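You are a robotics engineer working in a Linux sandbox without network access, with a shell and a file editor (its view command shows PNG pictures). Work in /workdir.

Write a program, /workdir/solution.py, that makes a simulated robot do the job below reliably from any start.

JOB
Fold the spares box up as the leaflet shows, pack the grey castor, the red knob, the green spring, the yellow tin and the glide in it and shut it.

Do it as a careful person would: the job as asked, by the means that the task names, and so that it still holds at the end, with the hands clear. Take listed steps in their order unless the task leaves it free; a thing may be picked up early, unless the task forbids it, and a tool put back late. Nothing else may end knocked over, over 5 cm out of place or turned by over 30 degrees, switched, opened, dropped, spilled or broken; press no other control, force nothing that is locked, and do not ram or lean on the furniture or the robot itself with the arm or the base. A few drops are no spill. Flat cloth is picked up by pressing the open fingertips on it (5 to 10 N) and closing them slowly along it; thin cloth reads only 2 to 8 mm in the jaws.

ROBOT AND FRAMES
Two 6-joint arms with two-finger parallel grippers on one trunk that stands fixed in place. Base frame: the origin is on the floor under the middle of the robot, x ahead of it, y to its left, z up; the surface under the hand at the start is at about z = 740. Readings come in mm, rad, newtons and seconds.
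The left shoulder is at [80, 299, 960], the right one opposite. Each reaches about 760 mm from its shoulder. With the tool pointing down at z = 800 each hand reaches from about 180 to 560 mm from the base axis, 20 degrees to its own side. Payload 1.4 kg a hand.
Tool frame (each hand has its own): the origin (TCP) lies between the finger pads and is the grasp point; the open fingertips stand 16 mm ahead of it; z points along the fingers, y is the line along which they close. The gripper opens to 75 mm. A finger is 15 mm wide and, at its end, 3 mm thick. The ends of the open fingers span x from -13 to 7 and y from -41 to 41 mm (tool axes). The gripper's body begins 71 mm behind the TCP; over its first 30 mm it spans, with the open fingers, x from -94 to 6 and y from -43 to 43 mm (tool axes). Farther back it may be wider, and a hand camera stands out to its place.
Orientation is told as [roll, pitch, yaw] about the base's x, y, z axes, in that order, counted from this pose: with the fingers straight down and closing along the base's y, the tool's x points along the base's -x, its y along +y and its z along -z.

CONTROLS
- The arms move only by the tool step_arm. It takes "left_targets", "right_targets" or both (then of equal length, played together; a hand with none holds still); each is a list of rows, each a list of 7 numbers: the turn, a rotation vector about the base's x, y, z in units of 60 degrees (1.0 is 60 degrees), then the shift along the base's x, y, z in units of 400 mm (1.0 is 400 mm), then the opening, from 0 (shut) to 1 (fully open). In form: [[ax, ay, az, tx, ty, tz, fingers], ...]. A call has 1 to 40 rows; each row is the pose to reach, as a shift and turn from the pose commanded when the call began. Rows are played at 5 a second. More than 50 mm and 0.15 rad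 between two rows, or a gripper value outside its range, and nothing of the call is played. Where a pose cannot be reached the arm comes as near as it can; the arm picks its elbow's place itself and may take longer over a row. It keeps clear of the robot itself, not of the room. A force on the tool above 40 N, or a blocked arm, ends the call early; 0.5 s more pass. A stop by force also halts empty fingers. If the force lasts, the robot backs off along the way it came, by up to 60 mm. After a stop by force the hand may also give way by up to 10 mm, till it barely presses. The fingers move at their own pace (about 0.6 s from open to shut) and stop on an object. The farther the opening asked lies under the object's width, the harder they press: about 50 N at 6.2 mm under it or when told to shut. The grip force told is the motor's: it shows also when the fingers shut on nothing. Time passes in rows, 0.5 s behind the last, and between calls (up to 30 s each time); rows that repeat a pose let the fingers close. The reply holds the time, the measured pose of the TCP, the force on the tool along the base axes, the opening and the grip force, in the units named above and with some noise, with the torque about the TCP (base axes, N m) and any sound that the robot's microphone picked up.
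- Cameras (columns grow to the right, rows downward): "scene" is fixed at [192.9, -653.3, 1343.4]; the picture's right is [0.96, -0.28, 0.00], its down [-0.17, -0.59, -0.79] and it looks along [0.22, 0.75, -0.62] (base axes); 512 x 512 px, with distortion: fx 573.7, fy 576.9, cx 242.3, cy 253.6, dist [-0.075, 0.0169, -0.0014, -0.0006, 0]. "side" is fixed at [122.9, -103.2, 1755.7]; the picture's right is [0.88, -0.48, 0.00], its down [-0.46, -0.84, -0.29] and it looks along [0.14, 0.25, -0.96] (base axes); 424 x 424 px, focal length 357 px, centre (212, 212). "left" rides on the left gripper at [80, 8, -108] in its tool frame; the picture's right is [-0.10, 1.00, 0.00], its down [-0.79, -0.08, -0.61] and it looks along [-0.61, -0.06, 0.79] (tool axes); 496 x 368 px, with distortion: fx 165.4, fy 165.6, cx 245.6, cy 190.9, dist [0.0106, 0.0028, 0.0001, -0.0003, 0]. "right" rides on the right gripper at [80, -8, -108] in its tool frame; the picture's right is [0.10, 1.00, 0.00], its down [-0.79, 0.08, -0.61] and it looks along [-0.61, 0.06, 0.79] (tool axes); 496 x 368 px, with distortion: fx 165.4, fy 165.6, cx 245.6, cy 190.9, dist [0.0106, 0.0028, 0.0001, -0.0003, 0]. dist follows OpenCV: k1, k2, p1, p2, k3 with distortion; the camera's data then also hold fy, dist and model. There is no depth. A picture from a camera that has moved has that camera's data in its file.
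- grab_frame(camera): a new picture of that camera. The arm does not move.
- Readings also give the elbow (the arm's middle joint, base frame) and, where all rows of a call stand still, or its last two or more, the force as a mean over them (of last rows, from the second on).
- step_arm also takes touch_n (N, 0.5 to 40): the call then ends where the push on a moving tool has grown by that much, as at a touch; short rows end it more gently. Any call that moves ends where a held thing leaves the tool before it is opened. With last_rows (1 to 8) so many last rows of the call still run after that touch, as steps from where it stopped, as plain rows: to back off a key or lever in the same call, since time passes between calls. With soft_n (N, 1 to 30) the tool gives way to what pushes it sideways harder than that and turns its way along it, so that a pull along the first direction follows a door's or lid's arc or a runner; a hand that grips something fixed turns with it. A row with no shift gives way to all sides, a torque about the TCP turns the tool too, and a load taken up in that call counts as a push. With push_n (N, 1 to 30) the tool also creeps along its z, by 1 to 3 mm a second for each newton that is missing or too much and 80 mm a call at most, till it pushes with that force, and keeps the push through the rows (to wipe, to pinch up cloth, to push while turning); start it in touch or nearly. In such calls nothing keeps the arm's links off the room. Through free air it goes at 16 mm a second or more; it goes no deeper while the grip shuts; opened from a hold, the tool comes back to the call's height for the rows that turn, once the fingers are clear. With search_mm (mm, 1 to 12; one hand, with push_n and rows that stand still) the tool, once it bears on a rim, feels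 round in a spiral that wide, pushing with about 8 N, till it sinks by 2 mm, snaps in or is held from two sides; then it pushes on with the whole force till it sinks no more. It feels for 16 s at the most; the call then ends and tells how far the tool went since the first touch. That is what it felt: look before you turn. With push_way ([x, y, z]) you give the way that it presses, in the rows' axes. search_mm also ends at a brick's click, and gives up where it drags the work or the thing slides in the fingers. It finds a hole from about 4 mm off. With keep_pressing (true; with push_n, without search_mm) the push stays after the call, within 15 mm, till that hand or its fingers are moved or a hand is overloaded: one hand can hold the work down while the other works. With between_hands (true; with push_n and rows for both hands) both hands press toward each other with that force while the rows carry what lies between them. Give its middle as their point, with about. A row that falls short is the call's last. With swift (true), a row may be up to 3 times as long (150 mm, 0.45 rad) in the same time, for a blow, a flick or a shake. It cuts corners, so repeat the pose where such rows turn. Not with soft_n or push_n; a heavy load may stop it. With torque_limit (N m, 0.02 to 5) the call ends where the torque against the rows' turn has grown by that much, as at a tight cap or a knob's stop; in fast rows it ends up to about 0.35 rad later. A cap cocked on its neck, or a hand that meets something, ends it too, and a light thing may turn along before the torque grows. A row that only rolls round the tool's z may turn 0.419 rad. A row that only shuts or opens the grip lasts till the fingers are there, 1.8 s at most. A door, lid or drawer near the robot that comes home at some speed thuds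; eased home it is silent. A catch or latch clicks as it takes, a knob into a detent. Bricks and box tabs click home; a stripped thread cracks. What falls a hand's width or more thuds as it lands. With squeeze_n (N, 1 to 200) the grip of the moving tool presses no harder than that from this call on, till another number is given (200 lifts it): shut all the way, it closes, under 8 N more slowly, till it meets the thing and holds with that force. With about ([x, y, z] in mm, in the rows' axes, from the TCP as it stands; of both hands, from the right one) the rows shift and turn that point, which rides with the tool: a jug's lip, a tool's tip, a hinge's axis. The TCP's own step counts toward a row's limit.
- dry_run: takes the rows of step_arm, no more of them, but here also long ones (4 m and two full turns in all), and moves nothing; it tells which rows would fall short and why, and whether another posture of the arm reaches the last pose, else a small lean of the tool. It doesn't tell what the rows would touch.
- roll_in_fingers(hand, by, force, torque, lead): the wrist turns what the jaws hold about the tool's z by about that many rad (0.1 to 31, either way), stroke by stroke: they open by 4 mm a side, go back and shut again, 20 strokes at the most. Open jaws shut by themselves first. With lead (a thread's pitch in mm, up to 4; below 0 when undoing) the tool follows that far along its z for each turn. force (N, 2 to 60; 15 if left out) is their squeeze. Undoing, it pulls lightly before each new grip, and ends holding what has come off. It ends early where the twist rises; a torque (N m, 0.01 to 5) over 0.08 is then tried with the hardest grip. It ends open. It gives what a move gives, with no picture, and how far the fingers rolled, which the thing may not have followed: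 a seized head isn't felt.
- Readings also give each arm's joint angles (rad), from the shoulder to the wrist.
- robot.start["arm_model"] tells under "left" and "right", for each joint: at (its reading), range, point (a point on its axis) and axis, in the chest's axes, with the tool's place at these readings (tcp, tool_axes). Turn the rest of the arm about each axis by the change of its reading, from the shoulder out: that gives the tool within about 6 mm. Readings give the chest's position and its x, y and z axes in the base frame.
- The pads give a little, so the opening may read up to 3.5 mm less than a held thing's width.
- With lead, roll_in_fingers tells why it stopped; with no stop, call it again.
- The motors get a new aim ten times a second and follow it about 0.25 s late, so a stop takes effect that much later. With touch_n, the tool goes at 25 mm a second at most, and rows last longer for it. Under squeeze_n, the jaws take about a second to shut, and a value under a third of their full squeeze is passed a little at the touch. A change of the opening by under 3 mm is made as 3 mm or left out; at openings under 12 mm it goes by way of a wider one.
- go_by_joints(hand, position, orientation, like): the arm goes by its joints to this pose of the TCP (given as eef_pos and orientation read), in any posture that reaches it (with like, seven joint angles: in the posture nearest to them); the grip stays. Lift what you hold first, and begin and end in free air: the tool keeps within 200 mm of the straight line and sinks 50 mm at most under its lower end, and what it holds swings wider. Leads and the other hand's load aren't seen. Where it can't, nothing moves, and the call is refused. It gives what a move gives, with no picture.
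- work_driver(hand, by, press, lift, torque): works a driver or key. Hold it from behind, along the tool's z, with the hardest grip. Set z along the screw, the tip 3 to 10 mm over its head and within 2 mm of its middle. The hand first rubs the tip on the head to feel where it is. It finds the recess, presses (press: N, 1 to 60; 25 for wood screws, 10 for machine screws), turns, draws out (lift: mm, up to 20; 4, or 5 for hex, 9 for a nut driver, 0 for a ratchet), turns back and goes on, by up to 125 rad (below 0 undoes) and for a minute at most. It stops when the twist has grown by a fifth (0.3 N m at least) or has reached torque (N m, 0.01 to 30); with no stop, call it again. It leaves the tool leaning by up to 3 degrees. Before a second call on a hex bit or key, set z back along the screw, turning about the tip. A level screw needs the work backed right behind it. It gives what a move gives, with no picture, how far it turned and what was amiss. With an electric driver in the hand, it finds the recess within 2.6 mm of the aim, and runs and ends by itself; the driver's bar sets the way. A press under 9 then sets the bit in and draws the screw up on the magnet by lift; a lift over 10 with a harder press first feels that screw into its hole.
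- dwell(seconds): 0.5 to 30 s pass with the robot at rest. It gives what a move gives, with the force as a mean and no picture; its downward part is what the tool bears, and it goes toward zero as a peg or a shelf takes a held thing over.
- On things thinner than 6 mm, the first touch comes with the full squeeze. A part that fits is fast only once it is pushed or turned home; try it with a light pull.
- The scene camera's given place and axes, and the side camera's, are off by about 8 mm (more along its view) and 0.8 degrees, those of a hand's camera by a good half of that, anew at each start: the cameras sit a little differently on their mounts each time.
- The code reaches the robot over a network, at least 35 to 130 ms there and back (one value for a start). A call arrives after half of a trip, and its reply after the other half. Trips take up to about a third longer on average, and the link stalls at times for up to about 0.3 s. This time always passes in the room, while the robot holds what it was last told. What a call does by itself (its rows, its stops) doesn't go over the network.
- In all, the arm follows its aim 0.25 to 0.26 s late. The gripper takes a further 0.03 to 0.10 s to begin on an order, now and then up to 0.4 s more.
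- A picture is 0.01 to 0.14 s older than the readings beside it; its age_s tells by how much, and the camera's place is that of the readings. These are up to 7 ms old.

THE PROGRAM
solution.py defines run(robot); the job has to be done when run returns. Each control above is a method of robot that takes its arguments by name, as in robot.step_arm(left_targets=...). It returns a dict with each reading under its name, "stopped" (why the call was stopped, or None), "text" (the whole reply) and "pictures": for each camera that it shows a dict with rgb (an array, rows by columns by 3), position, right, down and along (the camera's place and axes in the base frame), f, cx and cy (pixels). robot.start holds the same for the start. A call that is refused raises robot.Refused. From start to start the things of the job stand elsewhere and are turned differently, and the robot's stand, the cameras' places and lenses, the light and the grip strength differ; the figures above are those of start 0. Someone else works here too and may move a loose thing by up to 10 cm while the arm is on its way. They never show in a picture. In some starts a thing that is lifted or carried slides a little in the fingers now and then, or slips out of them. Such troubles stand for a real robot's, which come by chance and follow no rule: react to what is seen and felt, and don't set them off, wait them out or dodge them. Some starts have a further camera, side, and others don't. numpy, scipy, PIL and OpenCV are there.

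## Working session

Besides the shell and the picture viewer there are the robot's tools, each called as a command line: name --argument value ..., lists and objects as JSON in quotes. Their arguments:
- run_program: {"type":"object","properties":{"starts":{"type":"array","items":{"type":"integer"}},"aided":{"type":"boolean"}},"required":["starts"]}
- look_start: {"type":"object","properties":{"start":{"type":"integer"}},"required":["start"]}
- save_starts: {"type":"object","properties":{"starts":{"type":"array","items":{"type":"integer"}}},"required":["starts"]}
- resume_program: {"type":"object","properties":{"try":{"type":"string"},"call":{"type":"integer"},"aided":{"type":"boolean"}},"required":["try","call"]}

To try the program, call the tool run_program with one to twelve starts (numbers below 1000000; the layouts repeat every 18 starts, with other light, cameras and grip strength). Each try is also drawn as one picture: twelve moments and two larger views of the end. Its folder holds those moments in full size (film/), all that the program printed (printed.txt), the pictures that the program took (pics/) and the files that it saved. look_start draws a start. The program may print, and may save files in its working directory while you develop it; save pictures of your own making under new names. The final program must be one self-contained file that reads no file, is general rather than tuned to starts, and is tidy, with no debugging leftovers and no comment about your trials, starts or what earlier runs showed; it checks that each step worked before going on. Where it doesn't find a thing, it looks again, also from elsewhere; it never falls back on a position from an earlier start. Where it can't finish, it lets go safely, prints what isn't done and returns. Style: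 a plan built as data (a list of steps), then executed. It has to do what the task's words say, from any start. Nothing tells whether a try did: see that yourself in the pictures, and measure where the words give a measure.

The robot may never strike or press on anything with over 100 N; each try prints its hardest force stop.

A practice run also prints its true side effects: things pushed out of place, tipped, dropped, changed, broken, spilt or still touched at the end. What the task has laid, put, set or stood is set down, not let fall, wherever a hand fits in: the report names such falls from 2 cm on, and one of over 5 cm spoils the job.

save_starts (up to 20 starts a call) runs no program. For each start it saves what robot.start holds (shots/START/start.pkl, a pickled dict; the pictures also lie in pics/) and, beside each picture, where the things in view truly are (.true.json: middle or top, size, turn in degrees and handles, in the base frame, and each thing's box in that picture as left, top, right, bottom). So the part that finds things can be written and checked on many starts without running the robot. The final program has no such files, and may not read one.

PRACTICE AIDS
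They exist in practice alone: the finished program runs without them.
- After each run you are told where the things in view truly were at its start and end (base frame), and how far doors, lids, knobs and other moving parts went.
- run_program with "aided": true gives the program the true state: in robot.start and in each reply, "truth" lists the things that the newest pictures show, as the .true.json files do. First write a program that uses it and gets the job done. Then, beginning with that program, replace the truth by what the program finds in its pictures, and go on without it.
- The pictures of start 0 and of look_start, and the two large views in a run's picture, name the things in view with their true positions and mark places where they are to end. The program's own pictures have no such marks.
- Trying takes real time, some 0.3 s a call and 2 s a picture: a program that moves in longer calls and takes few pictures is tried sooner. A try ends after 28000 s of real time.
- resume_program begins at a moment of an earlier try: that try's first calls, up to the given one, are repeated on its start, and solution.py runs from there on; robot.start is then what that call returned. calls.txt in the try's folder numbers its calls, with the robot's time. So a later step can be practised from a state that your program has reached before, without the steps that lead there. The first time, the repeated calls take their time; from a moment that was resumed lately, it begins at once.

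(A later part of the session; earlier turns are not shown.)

```bash
cd /workdir/src; wc -l *.py; cat a_base.py b_arm.py
```

```text
  196 a_base.py
  215 b_arm.py
  246 c_sight.py
  245 d_plan.py
  273 e_find.py
  290 e_move.py
  260 f_fold.py
  130 g_lid.py
  189 h_job.py
 2044 total
"""Folds the spares box as its leaflet shows, packs the five spares and shuts it.

Lengths are mm, forces N, angles of creases degrees. The box frame has its origin on the table
under the middle of the base, x towards a side wall and y towards the lid.
"""
import copy
import itertools
from dataclasses import dataclass, field, replace

import cv2
import numpy as np
from scipy.spatial.transform import Rotation

TABLE = 740.0
UP = np.array([0.0, 0.0, 1.0])
rad = np.radians


class Trouble(Exception):
    """A step did not go as planned."""


# ---------------------------------------------------------------- geometry

def spin(axis, angle):
    """Rotation(s) about the x (0), y (1) or z (2) axis."""
    c, s = np.cos(angle), np.sin(angle)
    i, j = (axis + 1) % 3, (axis + 2) % 3
    R = np.zeros(np.shape(angle) + (3, 3))
    R[..., axis, axis] = 1
    R[..., i, i], R[..., i, j], R[..., j, i], R[..., j, j] = c, -s, s, c
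    return R


def turn(vector):
    return cv2.Rodrigues(np.array(vector, float))[0]


def rotvec(R):
    return Rotation.from_matrix(R).as_rotvec()


def vec(x, y, z):
    return np.stack(np.broadcast_arrays(x, y, z), -1).astype(float)


def times(R, v):
    return (R @ np.asarray(v, float)[..., None])[..., 0]


def rigid(R=np.eye(3), p=(0, 0, 0)):
    T = np.zeros(np.broadcast_shapes(R.shape[:-2], np.shape(p)[:-1]) + (4, 4))
    T[..., :3, :3], T[..., :3, 3], T[..., 3, 3] = R, p, 1
    return T


def shift(x, y, z):
    return rigid(p=vec(x, y, z))


def apply(T, points):
    return times(T[..., :3, :3], points) + T[..., :3, 3]


def inverse(T):
    R = np.swapaxes(T[..., :3, :3], -1, -2)
    return rigid(R, -times(R, T[..., :3, 3]))


def nudge(x):
    return rigid(turn(x[3:6]), x[:3])


def gap(A, B):
    """Distance and angle between two poses."""
    return np.linalg.norm(B[:3, 3] - A[:3, 3]), np.linalg.norm(rotvec(B[:3, :3] @ A[:3, :3].T))


def blend(A, B, u):
    R = turn(u * rotvec(B[:3, :3] @ A[:3, :3].T)) @ A[:3, :3]
    return rigid(R, A[:3, 3] + u * (B[:3, 3] - A[:3, 3]))


def flat_pose(x, y, yaw):
    return rigid(spin(2, yaw), vec(x, y, TABLE))


def moved(planes, T):
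    """The planes (outward normal, offset) of a convex solid after a rigid motion."""
    normals = planes[:, :3] @ T[:3, :3].T
    return np.c_[normals, planes[:, 3] + normals @ T[:3, 3]]


def wrap(angle):
    return (angle + np.pi) % (2 * np.pi) - np.pi


def grid(*axes):
    return np.array(list(itertools.product(*axes)), float)


# ---------------------------------------------------------------- the blank

HALF = 1.5   # half the thickness of the card
WALL = 53.0  # from the crease at a wall's foot to the one at its top


@dataclass
class Panel:
    """A convex piece of card; it lies `way` from its crease, which is `offset` from the origin."""
    parent: str
    way: tuple
    offset: float
    corners: np.ndarray

    def __post_init__(self):
        V = np.array(self.corners, float)
        if np.sum(V[:, 0] * np.roll(V[:, 1], -1) - V[:, 1] * np.roll(V[:, 0], -1)) < 0:
            V = V[::-1]
        self.corners = V
        sides = np.roll(V, -1, 0) - V
        lengths = np.hypot(*sides.T)
        sides = sides / lengths[:, None]
        normals = vec(sides[:, 1], -sides[:, 0], 0)
        self.planes = np.vstack([[0, 0, 1, HALF], [0, 0, -1, HALF],
                                 np.c_[normals, np.sum(normals[:, :2] * V, 1)]])
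        self.edge_points = np.array([[*(a + d * t), z, *d, 0] for a, d, n in zip(V, sides, lengths)
                                     for t in np.arange(min(5, n / 2), n - 1, 6) for z in (HALF, -HALF)])
        self.width = (V @ self.way).max() - self.offset
        self.length = np.ptp(V @ self.way[::-1])


def make_panels():
    def band(x0, y0, x1, y1):
        return [(x0, y0), (x1, y1), (-x1, y1), (-x0, y0)]

    panels = {'base': Panel('', (0, 0), 0, band(96.6, -76.5, 96.6, 76.5)),
              'front': Panel('base', (0, -1), 76.5, band(96.6, -76.5, 96.6, -129.5)),
              'top': Panel('front', (0, -1), 129.5, band(93.8, -129.5, 93.8, -136.6)),
              'inner': Panel('top', (0, -1), 136.6, band(93.8, -136.6, 90.9, -189.2)),
              'back': Panel('base', (0, 1), 76.5, band(96.6, 76.5, 96.6, 129.5)),
              'lid': Panel('back', (0, 1), 129.5, band(92.9, 129.5, 92.9, 273.4)),
              'flap': Panel('lid', (0, 1), 272.5, band(87.2, 273.4, 75.4, 317.2))}
    tab = np.array([(36, -189.2), (36, -192.1), (68, -192.1), (68, -189.2)])
    side = np.array([(96.6, -73.3), (149.8, -73.3), (149.8, 73.3), (96.6, 73.3)])
    ear = np.array([(99.5, 73.3), (147.9, 73.3), (147.9, 113.9), (138, 133.7), (99.5, 133.7)])
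    wing = np.array([(92.9, 135.5), (107, 141.3), (122, 157.7), (137, 185.3), (137, 248.7), (92.9, 266.2)])
    for s, name in ((1, 'right '), (-1, 'left ')):
        panels[name + 'tab'] = Panel('inner', (0, -1), 189.2, tab * [s, 1])
        panels[name + 'side'] = Panel('base', (s, 0), 96.6, side * [s, 1])
        panels[name + 'back ear'] = Panel(name + 'side', (0, 1), 73.3, ear * [s, 1])
        panels[name + 'front ear'] = Panel(name + 'side', (0, -1), 73.3, ear * [s, -1])
        panels[name + 'wing'] = Panel('lid', (s, 0), 92, wing * [s, 1])
    return panels


PANELS = make_panels()
CREASES = [name for name in PANELS if name != 'base' and not name.endswith('tab')]


def panel_frames(folds):
    """For each panel, the map from the flat blank (z = 0 in mid card) to the box frame."""
    frames = {'base': shift(0, 0, HALF)}
    for name, panel in list(PANELS.items())[1:]:
        x, y = panel.way
        hinge = vec(x, y, 0) * panel.offset
        R = turn(vec(y, -x, 0) * rad(folds.get(name, 0.0)))
        frames[name] = frames[panel.parent] @ rigid(R, hinge - R @ hinge)
    return frames


def crease_frame(name):
    """On the flat blank: origin on the panel's crease, x along the panel, z up."""
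    x = vec(*PANELS[name].way, 0)
    return rigid(np.c_[x, np.cross(UP, x), UP], x * PANELS[name].offset)


def rest_after(fold):
    """The angle that a crease springs back to."""
    return max(0.0, 0.59 * (fold - 15.5), fold - 69)


def crease_moment(name, angle, rest):
    """N mm to hold a crease, which now rests at `rest`, at this angle."""
    farthest = min(max(rest, 0) / 0.59 + 15.5, max(rest, 0) + 69)
    share = np.clip((angle - rest) / (farthest - rest), 0, 1)
    ears = np.interp(angle, [130, 150], [0, 230]) if name.endswith('side') else 0  # their roots meet the walls
    share *= 0.5 if name in ('top', 'inner') else 1
    return PANELS[name].length * (1.5 + 0.0116 * max(angle, farthest)) * share + ears


def card_distance(points, name, frame):
    """Distance of points from a panel."""
    planes = moved(PANELS[name].planes, frame)
    out = np.maximum(points @ planes[:, :3].T - planes[:, 3], 0)
    return np.hypot(out[..., 0] + out[..., 1], out[..., 2:].max(-1))
from a_base import *
# ---------------------------------------------------------------- the arms

DOWN = np.diag([-1.0, 1.0, -1.0])
LOWEST = np.array([-2.583, -1.536, 0.38, -1.536, 0.035, -2.059])
HIGHEST = np.array([3.019, 2.059, 3.054, 1.536, 3.107, 2.059])
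STIFFNESS = np.array([75, 72, 75, 21, 18, 15.0])      # N m / rad of the servos
DRAG = np.array([3.5, 10, 7, 5, 6, 6]) * 1e-3         # rad by which friction makes a joint trail
FLEX = np.array([1, 1.2, 0.5, 5, 7, 3]) * 1e-3        # rad / N m that the encoders do not see
PLAY = np.array([2.6, 0.6, 0, 0, 1, 0.7]) * 1e-3      # rad of backlash
LINK_WEIGHTS = np.array([0, 1.4, 1, 0.45, 0.4, 0.75]) * 9.81
TIP = np.array([0, 0, 16.0])
OPEN = 75.0


def chain(side, q):
    """Points on the six joint axes, the axes, and the tool's pose. side: 1 left, -1 right."""
    q = np.moveaxis(q, -1, 0)
    A0 = spin(2, q[0])
    A1 = A0 @ spin(1, q[1])
    A2 = A1 @ spin(1, q[2] - np.pi / 2)
    A3 = A2 @ spin(1, q[3] - np.pi / 2)
    A4 = A3 @ spin(0, np.pi / 2 - q[4])
    A5 = A4 @ spin(2, -q[5])
    steps = [0 * A0[..., 0] + [60, -300, 960], A0 @ [20, 0, 0], A1 @ [0, 0, 264], A2 @ [245, 0, 60],
             A3 @ [0, 0, -74], 0 * A0[..., 0], A5 @ [-44, 0, -166.3]]
    mirror = np.array([1, -side, 1])
    points = np.cumsum(np.stack(steps, -2), -2) * mirror
    axes = np.stack([A0[..., 2], A0[..., 1], A0[..., 1], A0[..., 1], -A3[..., 0], -A4[..., 2]], -2)
    R = A5 @ DOWN * np.outer(mirror, mirror)
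    return points[..., :6, :], axes * mirror * -side, rigid(R, points[..., 6, :])


def joints_of(side, T):
    """Joint angles for tool pose(s); beyond its reach the elbow comes out over-stretched."""
    mirror = np.array([1, -side, 1])
    M = T[..., :3, :3] * np.outer(mirror, mirror) @ DOWN
    wrist = T[..., :3, 3] * mirror + M @ [44, 0, 166.3] - [60, -300, 960]
    q0 = np.arctan2(wrist[..., 1], wrist[..., 0])
    N = spin(2, -q0) @ M
    pitch = np.arctan2(N[..., 0, 2], N[..., 2, 2])
    out = np.hypot(wrist[..., 0], wrist[..., 1]) - 20 + 74 * np.sin(pitch)
    up = wrist[..., 2] + 74 * np.cos(pitch)
    upper, fore = 264.0, np.hypot(245, 60)
    cosine = (out ** 2 + up ** 2 - upper ** 2 - fore ** 2) / (2 * upper * fore)
    bend = np.arccos(np.clip(cosine, -1, 1))
    q1 = np.arctan2(out, up) - np.arctan2(fore * np.sin(bend), upper + fore * np.cos(bend))
    q2 = bend + np.arctan2(60, 245) - np.maximum(cosine - 1, 0)
    return np.stack([q0, q1, q2, pitch - q1 - q2 + np.pi, np.arccos(np.clip(-N[..., 1, 2], -1, 1)),
                     -np.arctan2(N[..., 1, 0], N[..., 1, 1])], -1)


def joint_room(q):
    return np.minimum(q - LOWEST, HIGHEST - q).min(-1)


def hand(yaw, lean_x=0.0, lean_y=0.0):
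    """Tool orientation: fingers down, turned by yaw, then their tips swung towards +x and +y."""
    return spin(1, -rad(lean_x)) @ spin(0, rad(lean_y)) @ spin(2, rad(yaw)) @ DOWN


def place(R, point, at=TIP):
    """The tool pose with orientation R that has the tool's point `at` at `point`."""
    return rigid(R, np.asarray(point, float) - times(R, at))


class Arm:
    """Turns true poses and wanted forces into rows for a soft arm with calibration errors.

    The calibration holds six joint offsets, the camera's mount and the pose of the arm's foot.
    """

    def __init__(self, name, reply, calibration):
        self.name, self.side = name, 1 if name == 'left' else -1
        self.calibration = calibration
        self.heading = np.zeros(6)
        self.at, self.load, self.bulk = TIP, None, 0.0
        self.home = place(hand(0), [300, 320 * self.side, 930])
        self.read(reply)
        self.opening = OPEN
        self.restart()

    def read(self, reply):
        R = Rotation.from_euler('xyz', reply[self.name + '_orientation']).as_matrix() @ DOWN
        self.told = rigid(R, reply[self.name + '_eef_pos'])
        self.force = np.array(reply[self.name + '_force'], float)
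        self.width = float(reply[self.name + '_width'])

    def restart(self):
        """Take the measured pose as the commanded one."""
        self.rows, self.push = [], np.zeros(6)
        self.aim = self.last_row = self.told
        self.plan = self.pose()
        self.q = self.joints(self.plan)

    def foot(self, calibration):
        centre = np.array([60, 300 * self.side, 960.0])
        R = turn(calibration[15:18])
        return rigid(R, centre + calibration[12:15] - R @ centre)

    def joints(self, T):
        return joints_of(self.side, inverse(self.foot(self.calibration)) @ T)

    def yielding(self, q, push, at):
        """What the joints give unseen under weight and push, and the torques of the push."""
        P, Z, T = chain(self.side, q)
        lever = apply(T, at)[..., None, :] - P
        torque = np.sum(np.cross(Z, lever) * push[..., None, :3] + Z * push[..., None, 3:], -1) * 1e-3
        centres = (P + P[..., [0, 2, 3, 4, 4, 5], :]) / 2
        centres[..., 5, :] += 70 * Z[..., 5, :]
        carried = np.triu(np.ones((6, 6))) * LINK_WEIGHTS
        moment = carried @ centres - P * carried.sum(1)[:, None]
        weight = (moment[..., 0] * Z[..., 1] - moment[..., 1] * Z[..., 0]) * 1e-3
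        return FLEX * (weight - torque) - PLAY * np.clip(self.heading + torque / 0.3, -1, 1), torque

    def aim_joints(self, q, push, at):
        give, torque = self.yielding(q, push, at)
        return q - self.calibration[:6] - give + torque / STIFFNESS

    def softness(self, T, at=TIP):
        """The matrix of how far (mm / N) a point of the tool gives way."""
        P, Z, tool = chain(self.side, self.joints(T))
        speed = np.cross(Z, apply(tool, at)[..., None, :] - P)
        return np.swapaxes(speed, -1, -2) @ (speed / STIFFNESS[:, None]) * 1e-3

    def firmest(self, T, at=TIP):
        """The hardest press downwards that does not take the aim so far off that the arm counts as blocked."""
        return np.minimum(19, 88 / np.linalg.norm(self.softness(T, at)[..., 2], axis=-1))

    def bent_joints(self):
        q = joints_of(self.side, self.told)
        return q + self.yielding(q, self.push, self.at)[0]

    def pose(self, calibration=None, bent=None):
        """Where the tool truly is."""
        calibration = self.calibration if calibration is None else calibration
        bent = self.bent_joints() if bent is None else bent
        return self.foot(calibration) @ chain(self.side, bent + calibration[:6])[2]

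    def add(self, q, push):
        self.heading = np.clip(self.heading + 3 * (q - self.q) / DRAG, -1, 1)
        aim = self.aim_joints(q, push, self.at) + DRAG * self.heading
        if joint_room(aim) < -0.03:
            raise Trouble(f'the {self.name} arm cannot reach')
        T = chain(self.side, aim)[2]
        distance, angle = gap(self.last_row, T)
        n = int(max(distance / 48, angle / 0.145)) + 1
        self.rows += [(blend(self.last_row, T, k / n), self.opening) for k in range(1, n + 1)]
        self.last_row, self.q = T, q

    def go(self, T, push=(), opening=None, at=None, step=30.0):
        """Queue a straight move of the tool's point `at`, ending with this force and torque there."""
        push = np.r_[push, np.zeros(6 - len(push))]
        self.opening = self.opening if opening is None else opening
        self.at = self.at if at is None else at
        point = rigid(p=self.at)
        distance, angle = gap(self.plan @ point, T @ point)
        n = int(max(distance / step, angle / 0.12, np.linalg.norm((push - self.push)[:3]) / 4.5)) + 1
        for u in np.arange(1, n + 1) / n:
            pose = blend(self.plan @ point, T @ point, u) @ inverse(point)
            self.add(self.joints(pose), self.push + u * (push - self.push))
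        self.plan, self.push = T, push
        return self

    def swing(self, path):
        """Queue a free move through these joint angles."""
        self.push = np.zeros(6)
        for q in path:
            self.add(q, self.push)
        self.plan = self.foot(self.calibration) @ chain(self.side, self.q)[2]
        return self

    def wait(self, rows=1, opening=None):
        self.opening = self.opening if opening is None else opening
        self.rows += [(self.last_row, self.opening)] * rows
        return self

    def rise(self, height):
        return self.go(self.plan).go(shift(0, 0, height) @ self.plan)


def beads(a, b, n):
    return np.linspace(a, b, n)


def finger_beads():
    """Spheres (x, y, z, radius) that fill one shut finger, from its tip up."""
    rows = []
    for depth, n in ((2, 2), (11, 3), (23, 4), (38, 5), (56, 5), (74, 5)):
        taper = np.interp(np.linspace(0, 1, n), [0, 0.35, 1], [0.3 if depth > 30 else 0.12, 0.28, 0.12])
        radius = (3.5 + depth * taper) / 2
        x = np.linspace(7 - radius[0], -8 - 1.08 * depth + radius[-1], n)
        rows.append(np.c_[x, radius, np.full(n, 16 - depth), radius])
    return np.vstack(rows)


FINGER = finger_beads()
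BODY = np.vstack([beads((-10, -29, -86, 23), (-76, -26, -86, 23), 3), beads((-10, 29, -86, 23), (-76, 26, -86, 23), 3),
                  beads((-44, 0, -115, 33), (-44, 0, -175, 33), 3), beads((10, 0, -125, 14), (86, 0, -116, 20), 4)])
TIP_BEADS = np.flatnonzero(np.tile(FINGER[:, 2] > 0, 2))
PAD_BEADS = np.flatnonzero(np.tile(FINGER[:, 2] > -45, 2))
RADII = np.r_[FINGER[:, 3], FINGER[:, 3], BODY[:, 3], [36] * 2, [38] * 5, [42, 48, 52], [50, 46, 44, 44]]


def arm_beads(side, q, opening):
    """Centres of the spheres (RADII) that fill fingers, hand, wrist and arm."""
    P, Z, T = chain(side, q)
    finger = FINGER[:, :3] + vec(0, np.asarray(opening)[..., None] / 2, 0)
    tool = T[..., None, :, :]
    shoulder, elbow, fore, wrist = (P[..., k:k + 1, :] for k in (1, 2, 3, 4))
    forward = Z[..., 4:5, :] * side
    return np.concatenate([apply(tool, finger), apply(tool, finger * [1, -1, 1]), apply(tool, BODY[:, :3]),
                           wrist + forward * [[45], [70]], wrist + (fore - wrist) * [[0.55], [1]],
                           fore + (elbow - fore) * np.linspace(0.15, 1, 6)[:, None],
                           elbow + (shoulder - elbow) * np.linspace(0.18, 0.72, 4)[:, None]], -2)
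```

```bash
cd /workdir/src; cat c_sight.py d_plan.py
```

```text
from b_arm import *
# ---------------------------------------------------------------- seeing the card

MOUNT = {'left': rigid(turn([-0.4967, -0.5469, 1.6024]), [79.8, 7.7, -107.7]),
         'right': rigid(turn([-0.5342, -0.4843, 1.4156]), [79.8, -7.7, -107.7])}
OPEN_TIPS = np.array([[6, -40, 16.5], [6, 40, 16.5]])


class Lens:
    """A picture with its camera model."""

    def __init__(self, picture, gains, arm):
        self.arm, self.bent, self.hidden = arm, None, None
        self.image = (picture['rgb'] * gains).astype(np.float32)
        self.size = np.array(self.image.shape[1::-1])
        self.focal = np.array([picture['f'], picture.get('fy', picture['f'])])
        self.centre = np.array([picture['cx'], picture['cy']])
        self.dist = np.array(picture.get('dist', np.zeros(5)), float)
        U, _, V = np.linalg.svd(np.c_[picture['right'], picture['down'], picture['along']])
        self.pose = rigid(U @ V, picture['position'])

    def warp(self, n):
        x, y = n[..., 0], n[..., 1]
        r = np.minimum(x * x + y * y, 6.0)
        k1, k2, p1, p2, k3 = self.dist
        gain = 1 + r * (k1 + r * (k2 + r * k3))
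        return np.stack([x * gain + 2 * p1 * x * y + p2 * (r + 2 * x * x),
                         y * gain + p1 * (r + 2 * y * y) + 2 * p2 * x * y], -1)

    def pixels(self, points):
        return self.warp(points[..., :2] / np.maximum(points[..., 2:], 1.0)) * self.focal + self.centre

    def rays(self, pixels):
        n = warped = (np.asarray(pixels, float) - self.centre) / self.focal
        for _ in range(5):
            n = n + warped - self.warp(n)
        return vec(n[..., 0], n[..., 1], 1)

    def shows(self, points, border=6):
        pixels = self.pixels(points)
        inside = (pixels > border).all(-1) & (pixels < self.size - 1 - border).all(-1)
        return (points[..., 2] > 25) & inside & (sample(self.hidden, pixels) < 0.01)

    def hide(self, centres, radii, solid):
        """Mark the part of the picture that these spheres and this convex solid cover."""
        pixels = np.stack(np.meshgrid(*[np.arange(1.5, n, 4) for n in self.size]), -1)
        rays, centres = self.rays(pixels).reshape(-1, 3), apply(inverse(self.pose), centres)
        distance = np.linalg.norm(centres, axis=1)
        radii, apart = radii + 2 + 0.03 * distance, distance > radii + 32
        covered = rays @ centres[apart].T > np.outer(np.linalg.norm(rays, axis=1), np.sqrt((distance ** 2 - radii ** 2)[apart]))
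        covered = covered.any(1) | (hit(moved(solid, inverse(self.pose)), rays) < np.inf)
        self.hidden = cv2.resize(np.float32(covered.reshape(pixels.shape[:2])), tuple(self.size))


def white_balance(picture):
    """Gains that take out a hand camera's colour cast, judged by the gripper's grey body."""
    grey = picture['rgb'][290:360, 200:300].mean((0, 1))
    return np.array([1.035, 1.02, 0.965]) * grey.mean() / grey


def sample(image, pixels):
    flat = pixels.astype(np.float32).reshape(len(pixels), -1, 2)
    values = cv2.remap(image, flat[..., 0], flat[..., 1], cv2.INTER_LINEAR, borderMode=cv2.BORDER_REPLICATE)
    return values.reshape(pixels.shape[:-1] + image.shape[2:])


def warmth(rgb):
    return (rgb[..., 0] - rgb[..., 2]) / (rgb[..., 0] + rgb[..., 2] + 10)


def hit(planes, rays):
    """Depth at which rays from the origin enter a convex solid."""
    slope = planes[:, :3] @ rays.T
    t = planes[:, 3:] / np.where(abs(slope) < 1e-9, 1e-9, slope)
    enter, leave = np.where(slope < 0, t, -np.inf).max(0), np.where(slope >= 0, t, np.inf).min(0)
    return np.where((enter < leave) & (enter > 0), enter, np.inf)


def cast(frames, rays):
    """Depth of the first panel on each ray; frames map the panels to the camera."""
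    return np.min([hit(moved(PANELS[name].planes, T), rays) for name, T in frames.items()], 0)


EDGE_POINTS = np.vstack([panel.edge_points for panel in PANELS.values()])
EDGE_OWNER = np.repeat(np.arange(len(PANELS)), [len(panel.edge_points) for panel in PANELS.values()])


def edge_points(frames, index=slice(None), ahead=0.0):
    T = np.array(list(frames.values()))[EDGE_OWNER[index]]
    return apply(T, EDGE_POINTS[index, :3] + ahead * EDGE_POINTS[index, 3:])


def silhouette(lens, frames):
    """The edge points on the card's outline in a picture: their numbers, pixels and outward normals."""
    points = edge_points(frames)
    pixels = lens.pixels(points)
    along = lens.pixels(edge_points(frames, ahead=1.0)) - pixels
    length = np.hypot(*along.T)
    index = np.flatnonzero(lens.shows(points) & (length * points[:, 2] / lens.focal[0] > 0.25))
    pixels, normals = pixels[index], along[index, ::-1] * [1, -1] / length[index, None]
    card = np.array([cast(frames, lens.rays(pixels + normals * k)) < np.inf for k in (-5, -2.5, -0.15, 0.15, 2.5, 5)])
    outward, inward = card[:3].all(0) & ~card[3:].any(0), card[3:].all(0) & ~card[:3].any(0)
    normals[inward] *= -1
    keep = outward | inward
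    return index[keep], pixels[keep], normals[keep]


def find_edges(image, pixels, normals, span):
    """How far along each normal the card ends against the table, and whether it was seen to."""
    span = span[:, None]
    reach = np.ceil(span.max())
    k = np.arange(-reach - 3, reach + 4.0)
    lines = pixels[:, None] + normals[:, None] * k[:, None]
    colour = np.mean([sample(image, lines + normals[:, None, ::-1] * [-j, j]) for j in (-1.2, 0, 1.2)], 0)
    u = colour[..., 0] - colour[..., 2]
    fall = (u[:, :-4] + 1.5 * u[:, 1:-3] - 1.5 * u[:, 3:-1] - u[:, 4:]) / 2.5
    inner, outer, here, k = colour[:, :-6], colour[:, 6:], fall[:, 1:-1], k[3:-3]
    good = ((here >= fall[:, :-2]) & (here > fall[:, 2:]) & (here > 12) & (abs(k) <= span) & (warmth(inner) > 0.09)
            & (warmth(outer) < np.minimum(warmth(inner) - 0.12, 0.08)) & (outer[..., 2] > 1.08 * inner[..., 2]))
    score = good * np.minimum(here, 45) * np.exp(-0.7 * (k / span) ** 2)
    best = score.argmax(1)
    a, b, c = (fall[np.arange(len(pixels)), best + j] for j in range(3))
    return k[best] + np.clip(0.5 * (a - c) / np.minimum(a - 2 * b + c, -1e-6), -0.5, 0.5), score.max(1) > 0


def find_fingertip(grey, pixel, r=14):
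    """The pixel of the dark fingertip near this one, if it stands against an even background."""
    u, v = pixel.astype(int)
    patch = grey[v - r:v + r + 8, u - r:u + r + 1]
    light, dark = np.median(patch[:r // 2]), np.percentile(patch[-8:], 15)
    if light < 1.5 * dark + 10:
        return None
    count, labels = cv2.connectedComponents((patch < (light + dark) / 2).astype(np.uint8))
    finger = (labels == np.bincount(labels[-1], minlength=count)[1:].argmax() + 1).astype(np.uint8)
    top = np.flatnonzero(finger.any(1))[0]
    near = cv2.dilate(finger, np.ones((5, 5)))
    ring = (cv2.dilate(near, np.ones((5, 5))) > near)[:top + 8]
    core = cv2.erode(finger, np.ones((3, 3)))[top + 4:top + 9] > 0
    if not 4 < top < len(patch) - 9 or not core.any():
        return None
    around = patch[:top + 8][ring]
    light = np.median(around)
    if around.std() > 0.08 * light:
        return None
    cover = np.clip((light - patch) / (light - np.median(patch[top + 4:top + 9][core])), 0, 1) * near
    widths = cover.sum(1)
    row = np.interp(2.0, np.maximum.accumulate(widths[:top + 6]), np.arange(top + 6))
    middles = cover @ np.arange(2 * r + 1) / np.maximum(widths, 1e-6)
    return np.array([u - r + np.interp(row + np.arange(2, 6), np.arange(len(patch)), middles).mean(), v - r + row])


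def slopes(function, x, index):
    """Jacobian of a function with respect to some entries of x."""
    value = function(x)
    J = np.zeros((len(value), len(x)))
    for i in index:
        J[:, i] = (function(x + 1e-5 * (np.arange(len(x)) == i)) - value) / 1e-5
    return J


class Belief:
    """Kalman filter for the box's place, its creases, both arms' calibration and one picture's jitter."""

    PLACE = np.arange(3)
    FOLDS = np.arange(3, 3 + len(CREASES))
    ARM = {'left': FOLDS[-1] + 1 + np.arange(18), 'right': FOLDS[-1] + 19 + np.arange(18)}
    JITTER = FOLDS[-1] + 37 + np.arange(6)

    def __init__(self):
        self.x = np.zeros(self.JITTER[-1] + 1)
        self.P = np.eye(len(self.x)) * 0.2 ** 2
        for index in self.ARM.values():
            self.expect(index, [0, -0.011, 0.012] + [0] * 11 + [-2, 0, -0.014, 0],
                        [0.01, 0.012, 0.015, 0.035, 0.03, 0.05, 4, 4, 5] + [0.008] * 3 + [5, 5, 5, 0.008, 0.008, 0.003])

    def box(self, x=None):
        return flat_pose(*(self.x if x is None else x)[self.PLACE])

    def folds(self, x=None):
        return dict(zip(CREASES, (self.x if x is None else x)[self.FOLDS]))

    def expect(self, index, value, deviation):
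        self.x[index] = value
        self.P[index, :] = self.P[:, index] = 0
        self.P[index, index] = np.square(deviation)

    def expect_folds(self, folds, deviation):
        self.expect(self.FOLDS[[CREASES.index(name) for name in folds]], list(folds.values()), deviation)

    def loosen(self, mm):
        self.P[self.PLACE, self.PLACE] += np.square([mm, mm, mm / 150])

    def camera(self, lens, x):
        arm, calibration = lens.arm, x[self.ARM[lens.arm.name]]
        return arm.pose(calibration, lens.bent) @ MOUNT[arm.name] @ nudge(calibration[6:12]) @ nudge(x[self.JITTER])

    def see_fingertips(self, lens):
        index = self.ARM[lens.arm.name][6:12]
        for tip in OPEN_TIPS:
            def pixel(x):
                return lens.pixels(apply(inverse(MOUNT[lens.arm.name] @ nudge(x[index])), tip))

            seen = find_fingertip(lens.image.mean(2), pixel(0 * self.x))
            if seen is None:
                continue
            J, error = slopes(pixel, self.x, index), seen - pixel(self.x)
            S = J @ self.P @ J.T + 0.25 * np.eye(2)
            if error @ np.linalg.solve(S, error) < 14:
                gain = self.P @ J.T @ np.linalg.inv(S)
                self.x, self.P = self.x + gain @ error, self.P - gain @ S @ gain.T

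    def see_card(self, lens):
        """Fit the card's outline to a picture; returns the share of the outline that was found."""
        self.expect(self.JITTER, 0, [0.7] * 3 + [0.002] * 3)
        x, C, W, share = self.x.copy(), self.P, np.linalg.inv(self.P), np.nan

        def view(x):
            return inverse(self.camera(lens, x)) @ self.box(x)

        for round_ in range(7):
            V, frames = view(x), panel_frames(self.folds(x))
            index, pixels, normals = silhouette(lens, {name: V @ T for name, T in frames.items()})
            if len(index) < 8:
                break

            def across(V, points):
                return np.sum(lens.pixels(apply(V, points)) * normals, 1)

            points = edge_points(frames, index)
            J = (slopes(lambda x: across(view(x), points), x, np.r_[self.PLACE, self.ARM[lens.arm.name], self.JITTER])
                 + slopes(lambda x: across(V, edge_points(panel_frames(self.folds(x)), index)), x, self.FOLDS))
            doubt = np.maximum(np.sum(J @ self.P * J, 1) * 0.36 ** round_, np.sum(J @ C * J, 1))
            span = np.clip(2.5 * np.sqrt(doubt), 3, 28)
            offset, found = find_edges(lens.image, pixels, normals, span)
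            J, offset, span, change = J[found], offset[found], span[found], np.zeros(len(x))
            for k in (2, 3, 5):
                scale = np.maximum(span / k, 0.6)
                weight = 0.2 / scale ** 2 / (1 + ((offset - J @ change) / scale) ** 2) ** 1.5
                H = W + J.T @ (J * weight[:, None])
                change = np.linalg.solve(H, J.T @ (weight * offset) - W @ (x - self.x))
            x, C = x + change, np.linalg.inv(H)
            share = np.sum(abs(offset - J @ change) < 1.2) / len(index)
        self.x, self.P = x, (C + C.T) / 2
        lens.pose = self.camera(lens, x)
        self.x[self.JITTER] = 0
        return share
from c_sight import *
# ---------------------------------------------------------------- choosing and making moves

SHELF = np.array([[1, 0, 0, 172], [0, 1, 0, 425], [0, -1, 0, 425], [0, 0, 1, 853], [0, 0, -1, -795.0]])
UNLIMITED = 200


@dataclass
class Move:
    """A waypoint of a stroke. Pose, push and point hold one entry for each option of the stroke."""
    pose: np.ndarray
    opening: float = 0.0
    force: np.ndarray = (0.0, 0.0, 0.0)
    torque: np.ndarray = (0.0, 0.0, 0.0)
    at: np.ndarray = (0.0, 0.0, 16.0)
    folds: dict = field(default_factory=dict)   # creases that the stroke has bent by then
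    touches: tuple = ()                         # panels or spares that the pads may touch
    box: np.ndarray = None                      # where the stroke has dragged the box by then
    grip: float = 0.0                           # how far under `opening` the jaws are asked to go
    step: float = 30.0
    pause: int = 0
    cost: np.ndarray = 0.0                      # how little each option is liked

    def push(self):
        return np.concatenate(np.broadcast_arrays(self.force, self.torque), -1).astype(float)


@dataclass
class Stroke:
    """The ways to do one thing: rows of options, and an arm's moves for such rows."""
    options: np.ndarray
    moves: callable
    mismatch: callable = None  # of a hold: how badly each row suits the working hand's option


def penalty(margin):
    return np.where(margin > 0, np.exp(-np.maximum(margin, 0)), np.inf)


def solid_distance(points, planes):
    return (points @ planes[:, :3].T - planes[:, 3]).max(-1)


def arm_gap(one, many):
    """Least distance of one arm's beads from each set of the other's."""
    one, many = (np.float32(points - [350, 0, 850]) for points in (one, many))
    square = (many * many).sum(-1)[..., None] + (one * one).sum(-1) - 2 * many @ one.T
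    return (np.sqrt(np.maximum(square, 0)) - np.float32(RADII[:, None] + RADII)).min((1, 2))


class Hands:
    """Both arms, what is known of the table, and moves that keep clear of it."""

    def __init__(self, robot):
        self.robot, self.belief = robot, Belief()
        self.arms = [Arm(name, robot.start, self.belief.x[Belief.ARM[name]]) for name in ('left', 'right')]
        self.gains = {arm: white_balance(robot.start['pictures'][arm.name]) for arm in self.arms}
        self.spares, self.packed, self.obstacles = {}, [], []

    def other(self, arm):
        return self.arms[arm is self.arms[0]]

    def call(self, control, **arguments):
        return getattr(self.robot, control)(**arguments)

    def play(self, **options):
        """Play the queued rows of both arms together."""
        queues = {arm: arm.rows for arm in self.arms if arm.rows}
        for arm in self.arms:
            arm.rows = []
        count, text = max(map(len, queues.values()), default=0), ''
        for first in range(0, count, 40):
            parts = {arm: [rows[min(k, len(rows) - 1)] for k in range(first, min(count, first + 40))]
                     for arm, rows in queues.items()}
            targets = {arm.name + '_targets': [[*rotvec(T[:3, :3] @ arm.aim[:3, :3].T) / rad(60),
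                                                *(T[:3, 3] - arm.aim[:3, 3]) / 400, opening / OPEN]
                                               for T, opening in part] for arm, part in parts.items()}
            try:
                reply = self.call('step_arm', **targets, **options)
            except self.robot.Refused as refusal:
                for arm in parts:
                    arm.restart()
                raise Trouble(f'a move was refused: {refusal}') from None
            for arm in self.arms:
                arm.read(reply)
            for arm, part in parts.items():
                arm.aim = part[-1][0]
            text += reply['text']
            if reply['stopped'] or 'out of reach' in reply['text']:
                for arm in parts:
                    arm.restart()
                raise Trouble(f'a move was cut short: {reply["stopped"] or "out of reach"}')
        return text

    def level(self):
        """Let the arm with fewer queued rows wait for the other."""
        for arm in self.arms:
            arm.wait(max(len(self.other(arm).rows) - len(arm.rows), 0))

    def picture(self, arm):
        lens = Lens(self.call('grab_frame', camera=arm.name)['pictures'][arm.name], self.gains[arm], arm)
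        arm.told = lens.pose @ inverse(MOUNT[arm.name])
        lens.bent = arm.bent_joints()
        if arm.width > OPEN - 1:
            self.belief.see_fingertips(lens)
        lens.pose = self.belief.camera(lens, self.belief.x)
        bodies = [self.shapes(each, each.joints(each.pose()), each.width)[0] for each in self.arms]
        lens.hide(np.vstack(bodies), np.tile(RADII, 2), SHELF + [0, 0, 0, 10])
        return lens

    def fit(self, lenses):
        """Learn from these pictures if they show the card about where it is thought to be; says whether they do."""
        belief = copy.deepcopy(self.belief)
        shares = [share for share in map(belief.see_card, lenses) if share >= 0]
        if shares and np.mean(shares) < 0.5:
            return False
        self.belief = belief
        for arm in self.arms:
            arm.calibration = belief.x[Belief.ARM[arm.name]]
        return True

    def look(self, arm):
        lens = self.picture(arm)
        if not self.fit([lens]):
            raise Trouble('the box is not where it was')
        return lens

    def shapes(self, arm, q, opening, push=np.zeros(6), at=TIP):
        """Beads of the arm as it stands, beads as its controller sees it, and the room left to its joints."""
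        aim = arm.aim_joints(q, push, at)
        real = apply(arm.foot(arm.calibration), arm_beads(arm.side, q, opening))
        return real, arm_beads(arm.side, aim, opening), joint_room(aim)

    def margins(self, shapes, folds={}, touches=(), box=None, bulk=0.0):
        """Clearances, each in units of what is comfortable; `bulk` is how far a load stands out from the fingertips."""
        real, aimed, room = shapes
        tips, pads = np.zeros((2, len(RADII)))
        tips[TIP_BEADS] = pads[PAD_BEADS] = 999
        radii = RADII + bulk * (tips > 0)
        card, things = np.full((2,) + real.shape[:-1], 999.0)
        local = apply(inverse(self.belief.box() if box is None else box), real)
        for name, frame in panel_frames(self.belief.folds() | folds).items():
            card = np.minimum(card, card_distance(local, name, frame) + pads * (name in touches))
        for name, spare in self.spares.items():
            if spare.pose is not None:
                things = np.minimum(things, spare.distance(real) + pads * (name in touches))
        for planes in self.obstacles:
            things = np.minimum(things, (solid_distance(real, planes) - RADII - 6) / 2 + RADII)
        clearances = [(card - 1, 5), (things - 1, 5), (real[..., 2] - TABLE + tips * (bulk == 0), 3),
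                      (np.minimum(solid_distance(real, SHELF), solid_distance(aimed, SHELF)) - 2, 5)]
        return np.stack([room / 0.06] + [(d - radii).min(-1) / unit for d, unit in clearances], -1)

    def rate(self, arm, moves):
        """The options of a stroke that can be made: their numbers, their costs and their beads at each move."""
        count = max(len(move.pose) for move in moves)
        joints = [np.broadcast_to(arm.joints(move.pose), (count, 6)) for move in moves]
        keep = np.flatnonzero(joint_room(np.array(joints)).min(0) > -0.05)
        cost, shapes = np.zeros((len(keep), 5)), []
        for move, q in zip(moves, joints):
            if not len(keep):
                break
            push, at = np.broadcast_to(move.push(), (count, 6)), np.broadcast_to(move.at, (count, 3))
            shape = self.shapes(arm, q[keep], move.opening, push[keep], at[keep])
            cost = np.maximum(cost, penalty(self.margins(shape, move.folds, move.touches, move.box)))
            good = np.isfinite(cost).all(1)
            keep, cost, shapes = keep[good], cost[good], [s[:, good] for s in shapes + [np.array(shape[:2])]]
        return keep, cost.sum(1) + np.broadcast_to(sum(move.cost for move in moves), count)[keep], np.array(shapes)

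    def choose(self, stroke, hold=None, arms=None):
        """The least cost of a stroke, its arm and option, and the other arm's option for holding meanwhile."""
        best, choice = np.inf, None
        for arm in arms or self.arms:
            moves = stroke.moves(arm, stroke.options)
            keep, cost, shapes = self.rate(arm, moves)
            if not len(keep):
                continue
            if hold is None:
                if cost.min() < best:
                    best, choice = cost.min(), (arm, stroke.options[keep[cost.argmin()]], None)
                continue
            holding = hold.moves(self.other(arm), hold.options)
            holding += [replace(holding[-1], folds=move.folds, cost=0) for move in moves if move.folds]
            held, held_cost, held_shapes = self.rate(self.other(arm), holding)
            for i in np.argsort(cost)[:200 * bool(len(held))]:
                total = cost[i] + held_cost + hold.mismatch(hold.options[held], stroke.options[keep[i]])
                crowding = np.zeros(len(held))
                for shape in shapes[::-1, :, i]:
                    for k in (0, 1):
                        j = np.flatnonzero(total + crowding < best)
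                        crowding[j] = np.maximum(crowding[j], penalty((arm_gap(shape[k], held_shapes[-1, k, j]) - 5) / 8))
                j = np.argmin(total + crowding)
                if total[j] + crowding[j] < best:
                    best, choice = total[j] + crowding[j], (arm, stroke.options[keep[i]], hold.options[held[j]])
        return best, choice

    def route(self, arm, goal, opening):
        """Joint angles of a free way to a pose, or None."""
        other, best, choice = self.other(arm), np.inf, None
        beside = self.shapes(other, other.q, other.width, other.push, other.at)
        detours = [shift(0, y * arm.side, z) for y, z in ((0, 0), (0, 45), (0, 110), (80, 30))]
        for via, first, last in itertools.product(([], [arm.home]), detours, detours):
            corners = arm.joints(np.array([arm.plan, first @ arm.plan, *via, last @ goal, goal]))
            path = [corners[0]]
            for a, b in zip(corners, corners[1:]):
                n = int(np.ceil(np.max(abs(b - a) / [0.06, 0.07, 0.09, 0.11, 0.11, 0.13])))
                path += list(np.linspace(a, b, n + 1)[1:])
            if len(path) / 40 > best:
                continue
            shapes = self.shapes(arm, np.array(path), np.where(np.arange(len(path)) < len(path) // 2, arm.width, opening))
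            apart = np.minimum(arm_gap(beside[0], shapes[0]), arm_gap(beside[1], shapes[1]))
            margins = np.c_[self.margins(shapes, bulk=arm.bulk), (apart - (5 if other.push.any() else 25)) / 8]
            allowed = np.minimum(0, np.minimum(margins[0], margins[-1]) - 0.3)
            allowed[-1] = min(0, margins[0, -1] - 0.1)
            cost = len(path) / 40 + np.exp(-np.clip(margins / 3, -2, None)).sum() / 4
            if (margins >= allowed).all() and cost < best:
                best, choice = cost, path
        return choice

    def travel(self, arm, goal, opening=None, ask=True):
        """Queue a move through free air; the other arm makes way if it has to."""
        opening, other = arm.opening if opening is None else opening, self.other(arm)
        path = self.route(arm, goal, opening)
        if path is None and ask and not other.push.any():
            self.travel(other, other.home, ask=False)
            self.play()
            path = self.route(arm, goal, opening)
        if path is None:
            raise Trouble(f'no free way for the {arm.name} arm')
        arm.swing(path[:len(path) // 2])
        arm.opening = opening
        return arm.swing(path[len(path) // 2:])

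    def park(self, arm):
        if gap(arm.plan, arm.home)[0] > 25:
            self.travel(arm, arm.home)
            self.play()

    def follow(self, arm, moves, holder=None):
        """Queue a stroke; the hand that holds the work leans against its sideways push."""
        for move in moves:
            arm.go(move.pose, move.push(), max(move.opening - move.grip, 0), np.array(move.at), move.step)
            arm.wait(move.pause)
            if holder:
                holder.wait(max(0, len(arm.rows) - len(holder.rows) - 1))
                holder.go(holder.plan, np.r_[-0.45 * move.push()[:2], holder.push[2]])
```

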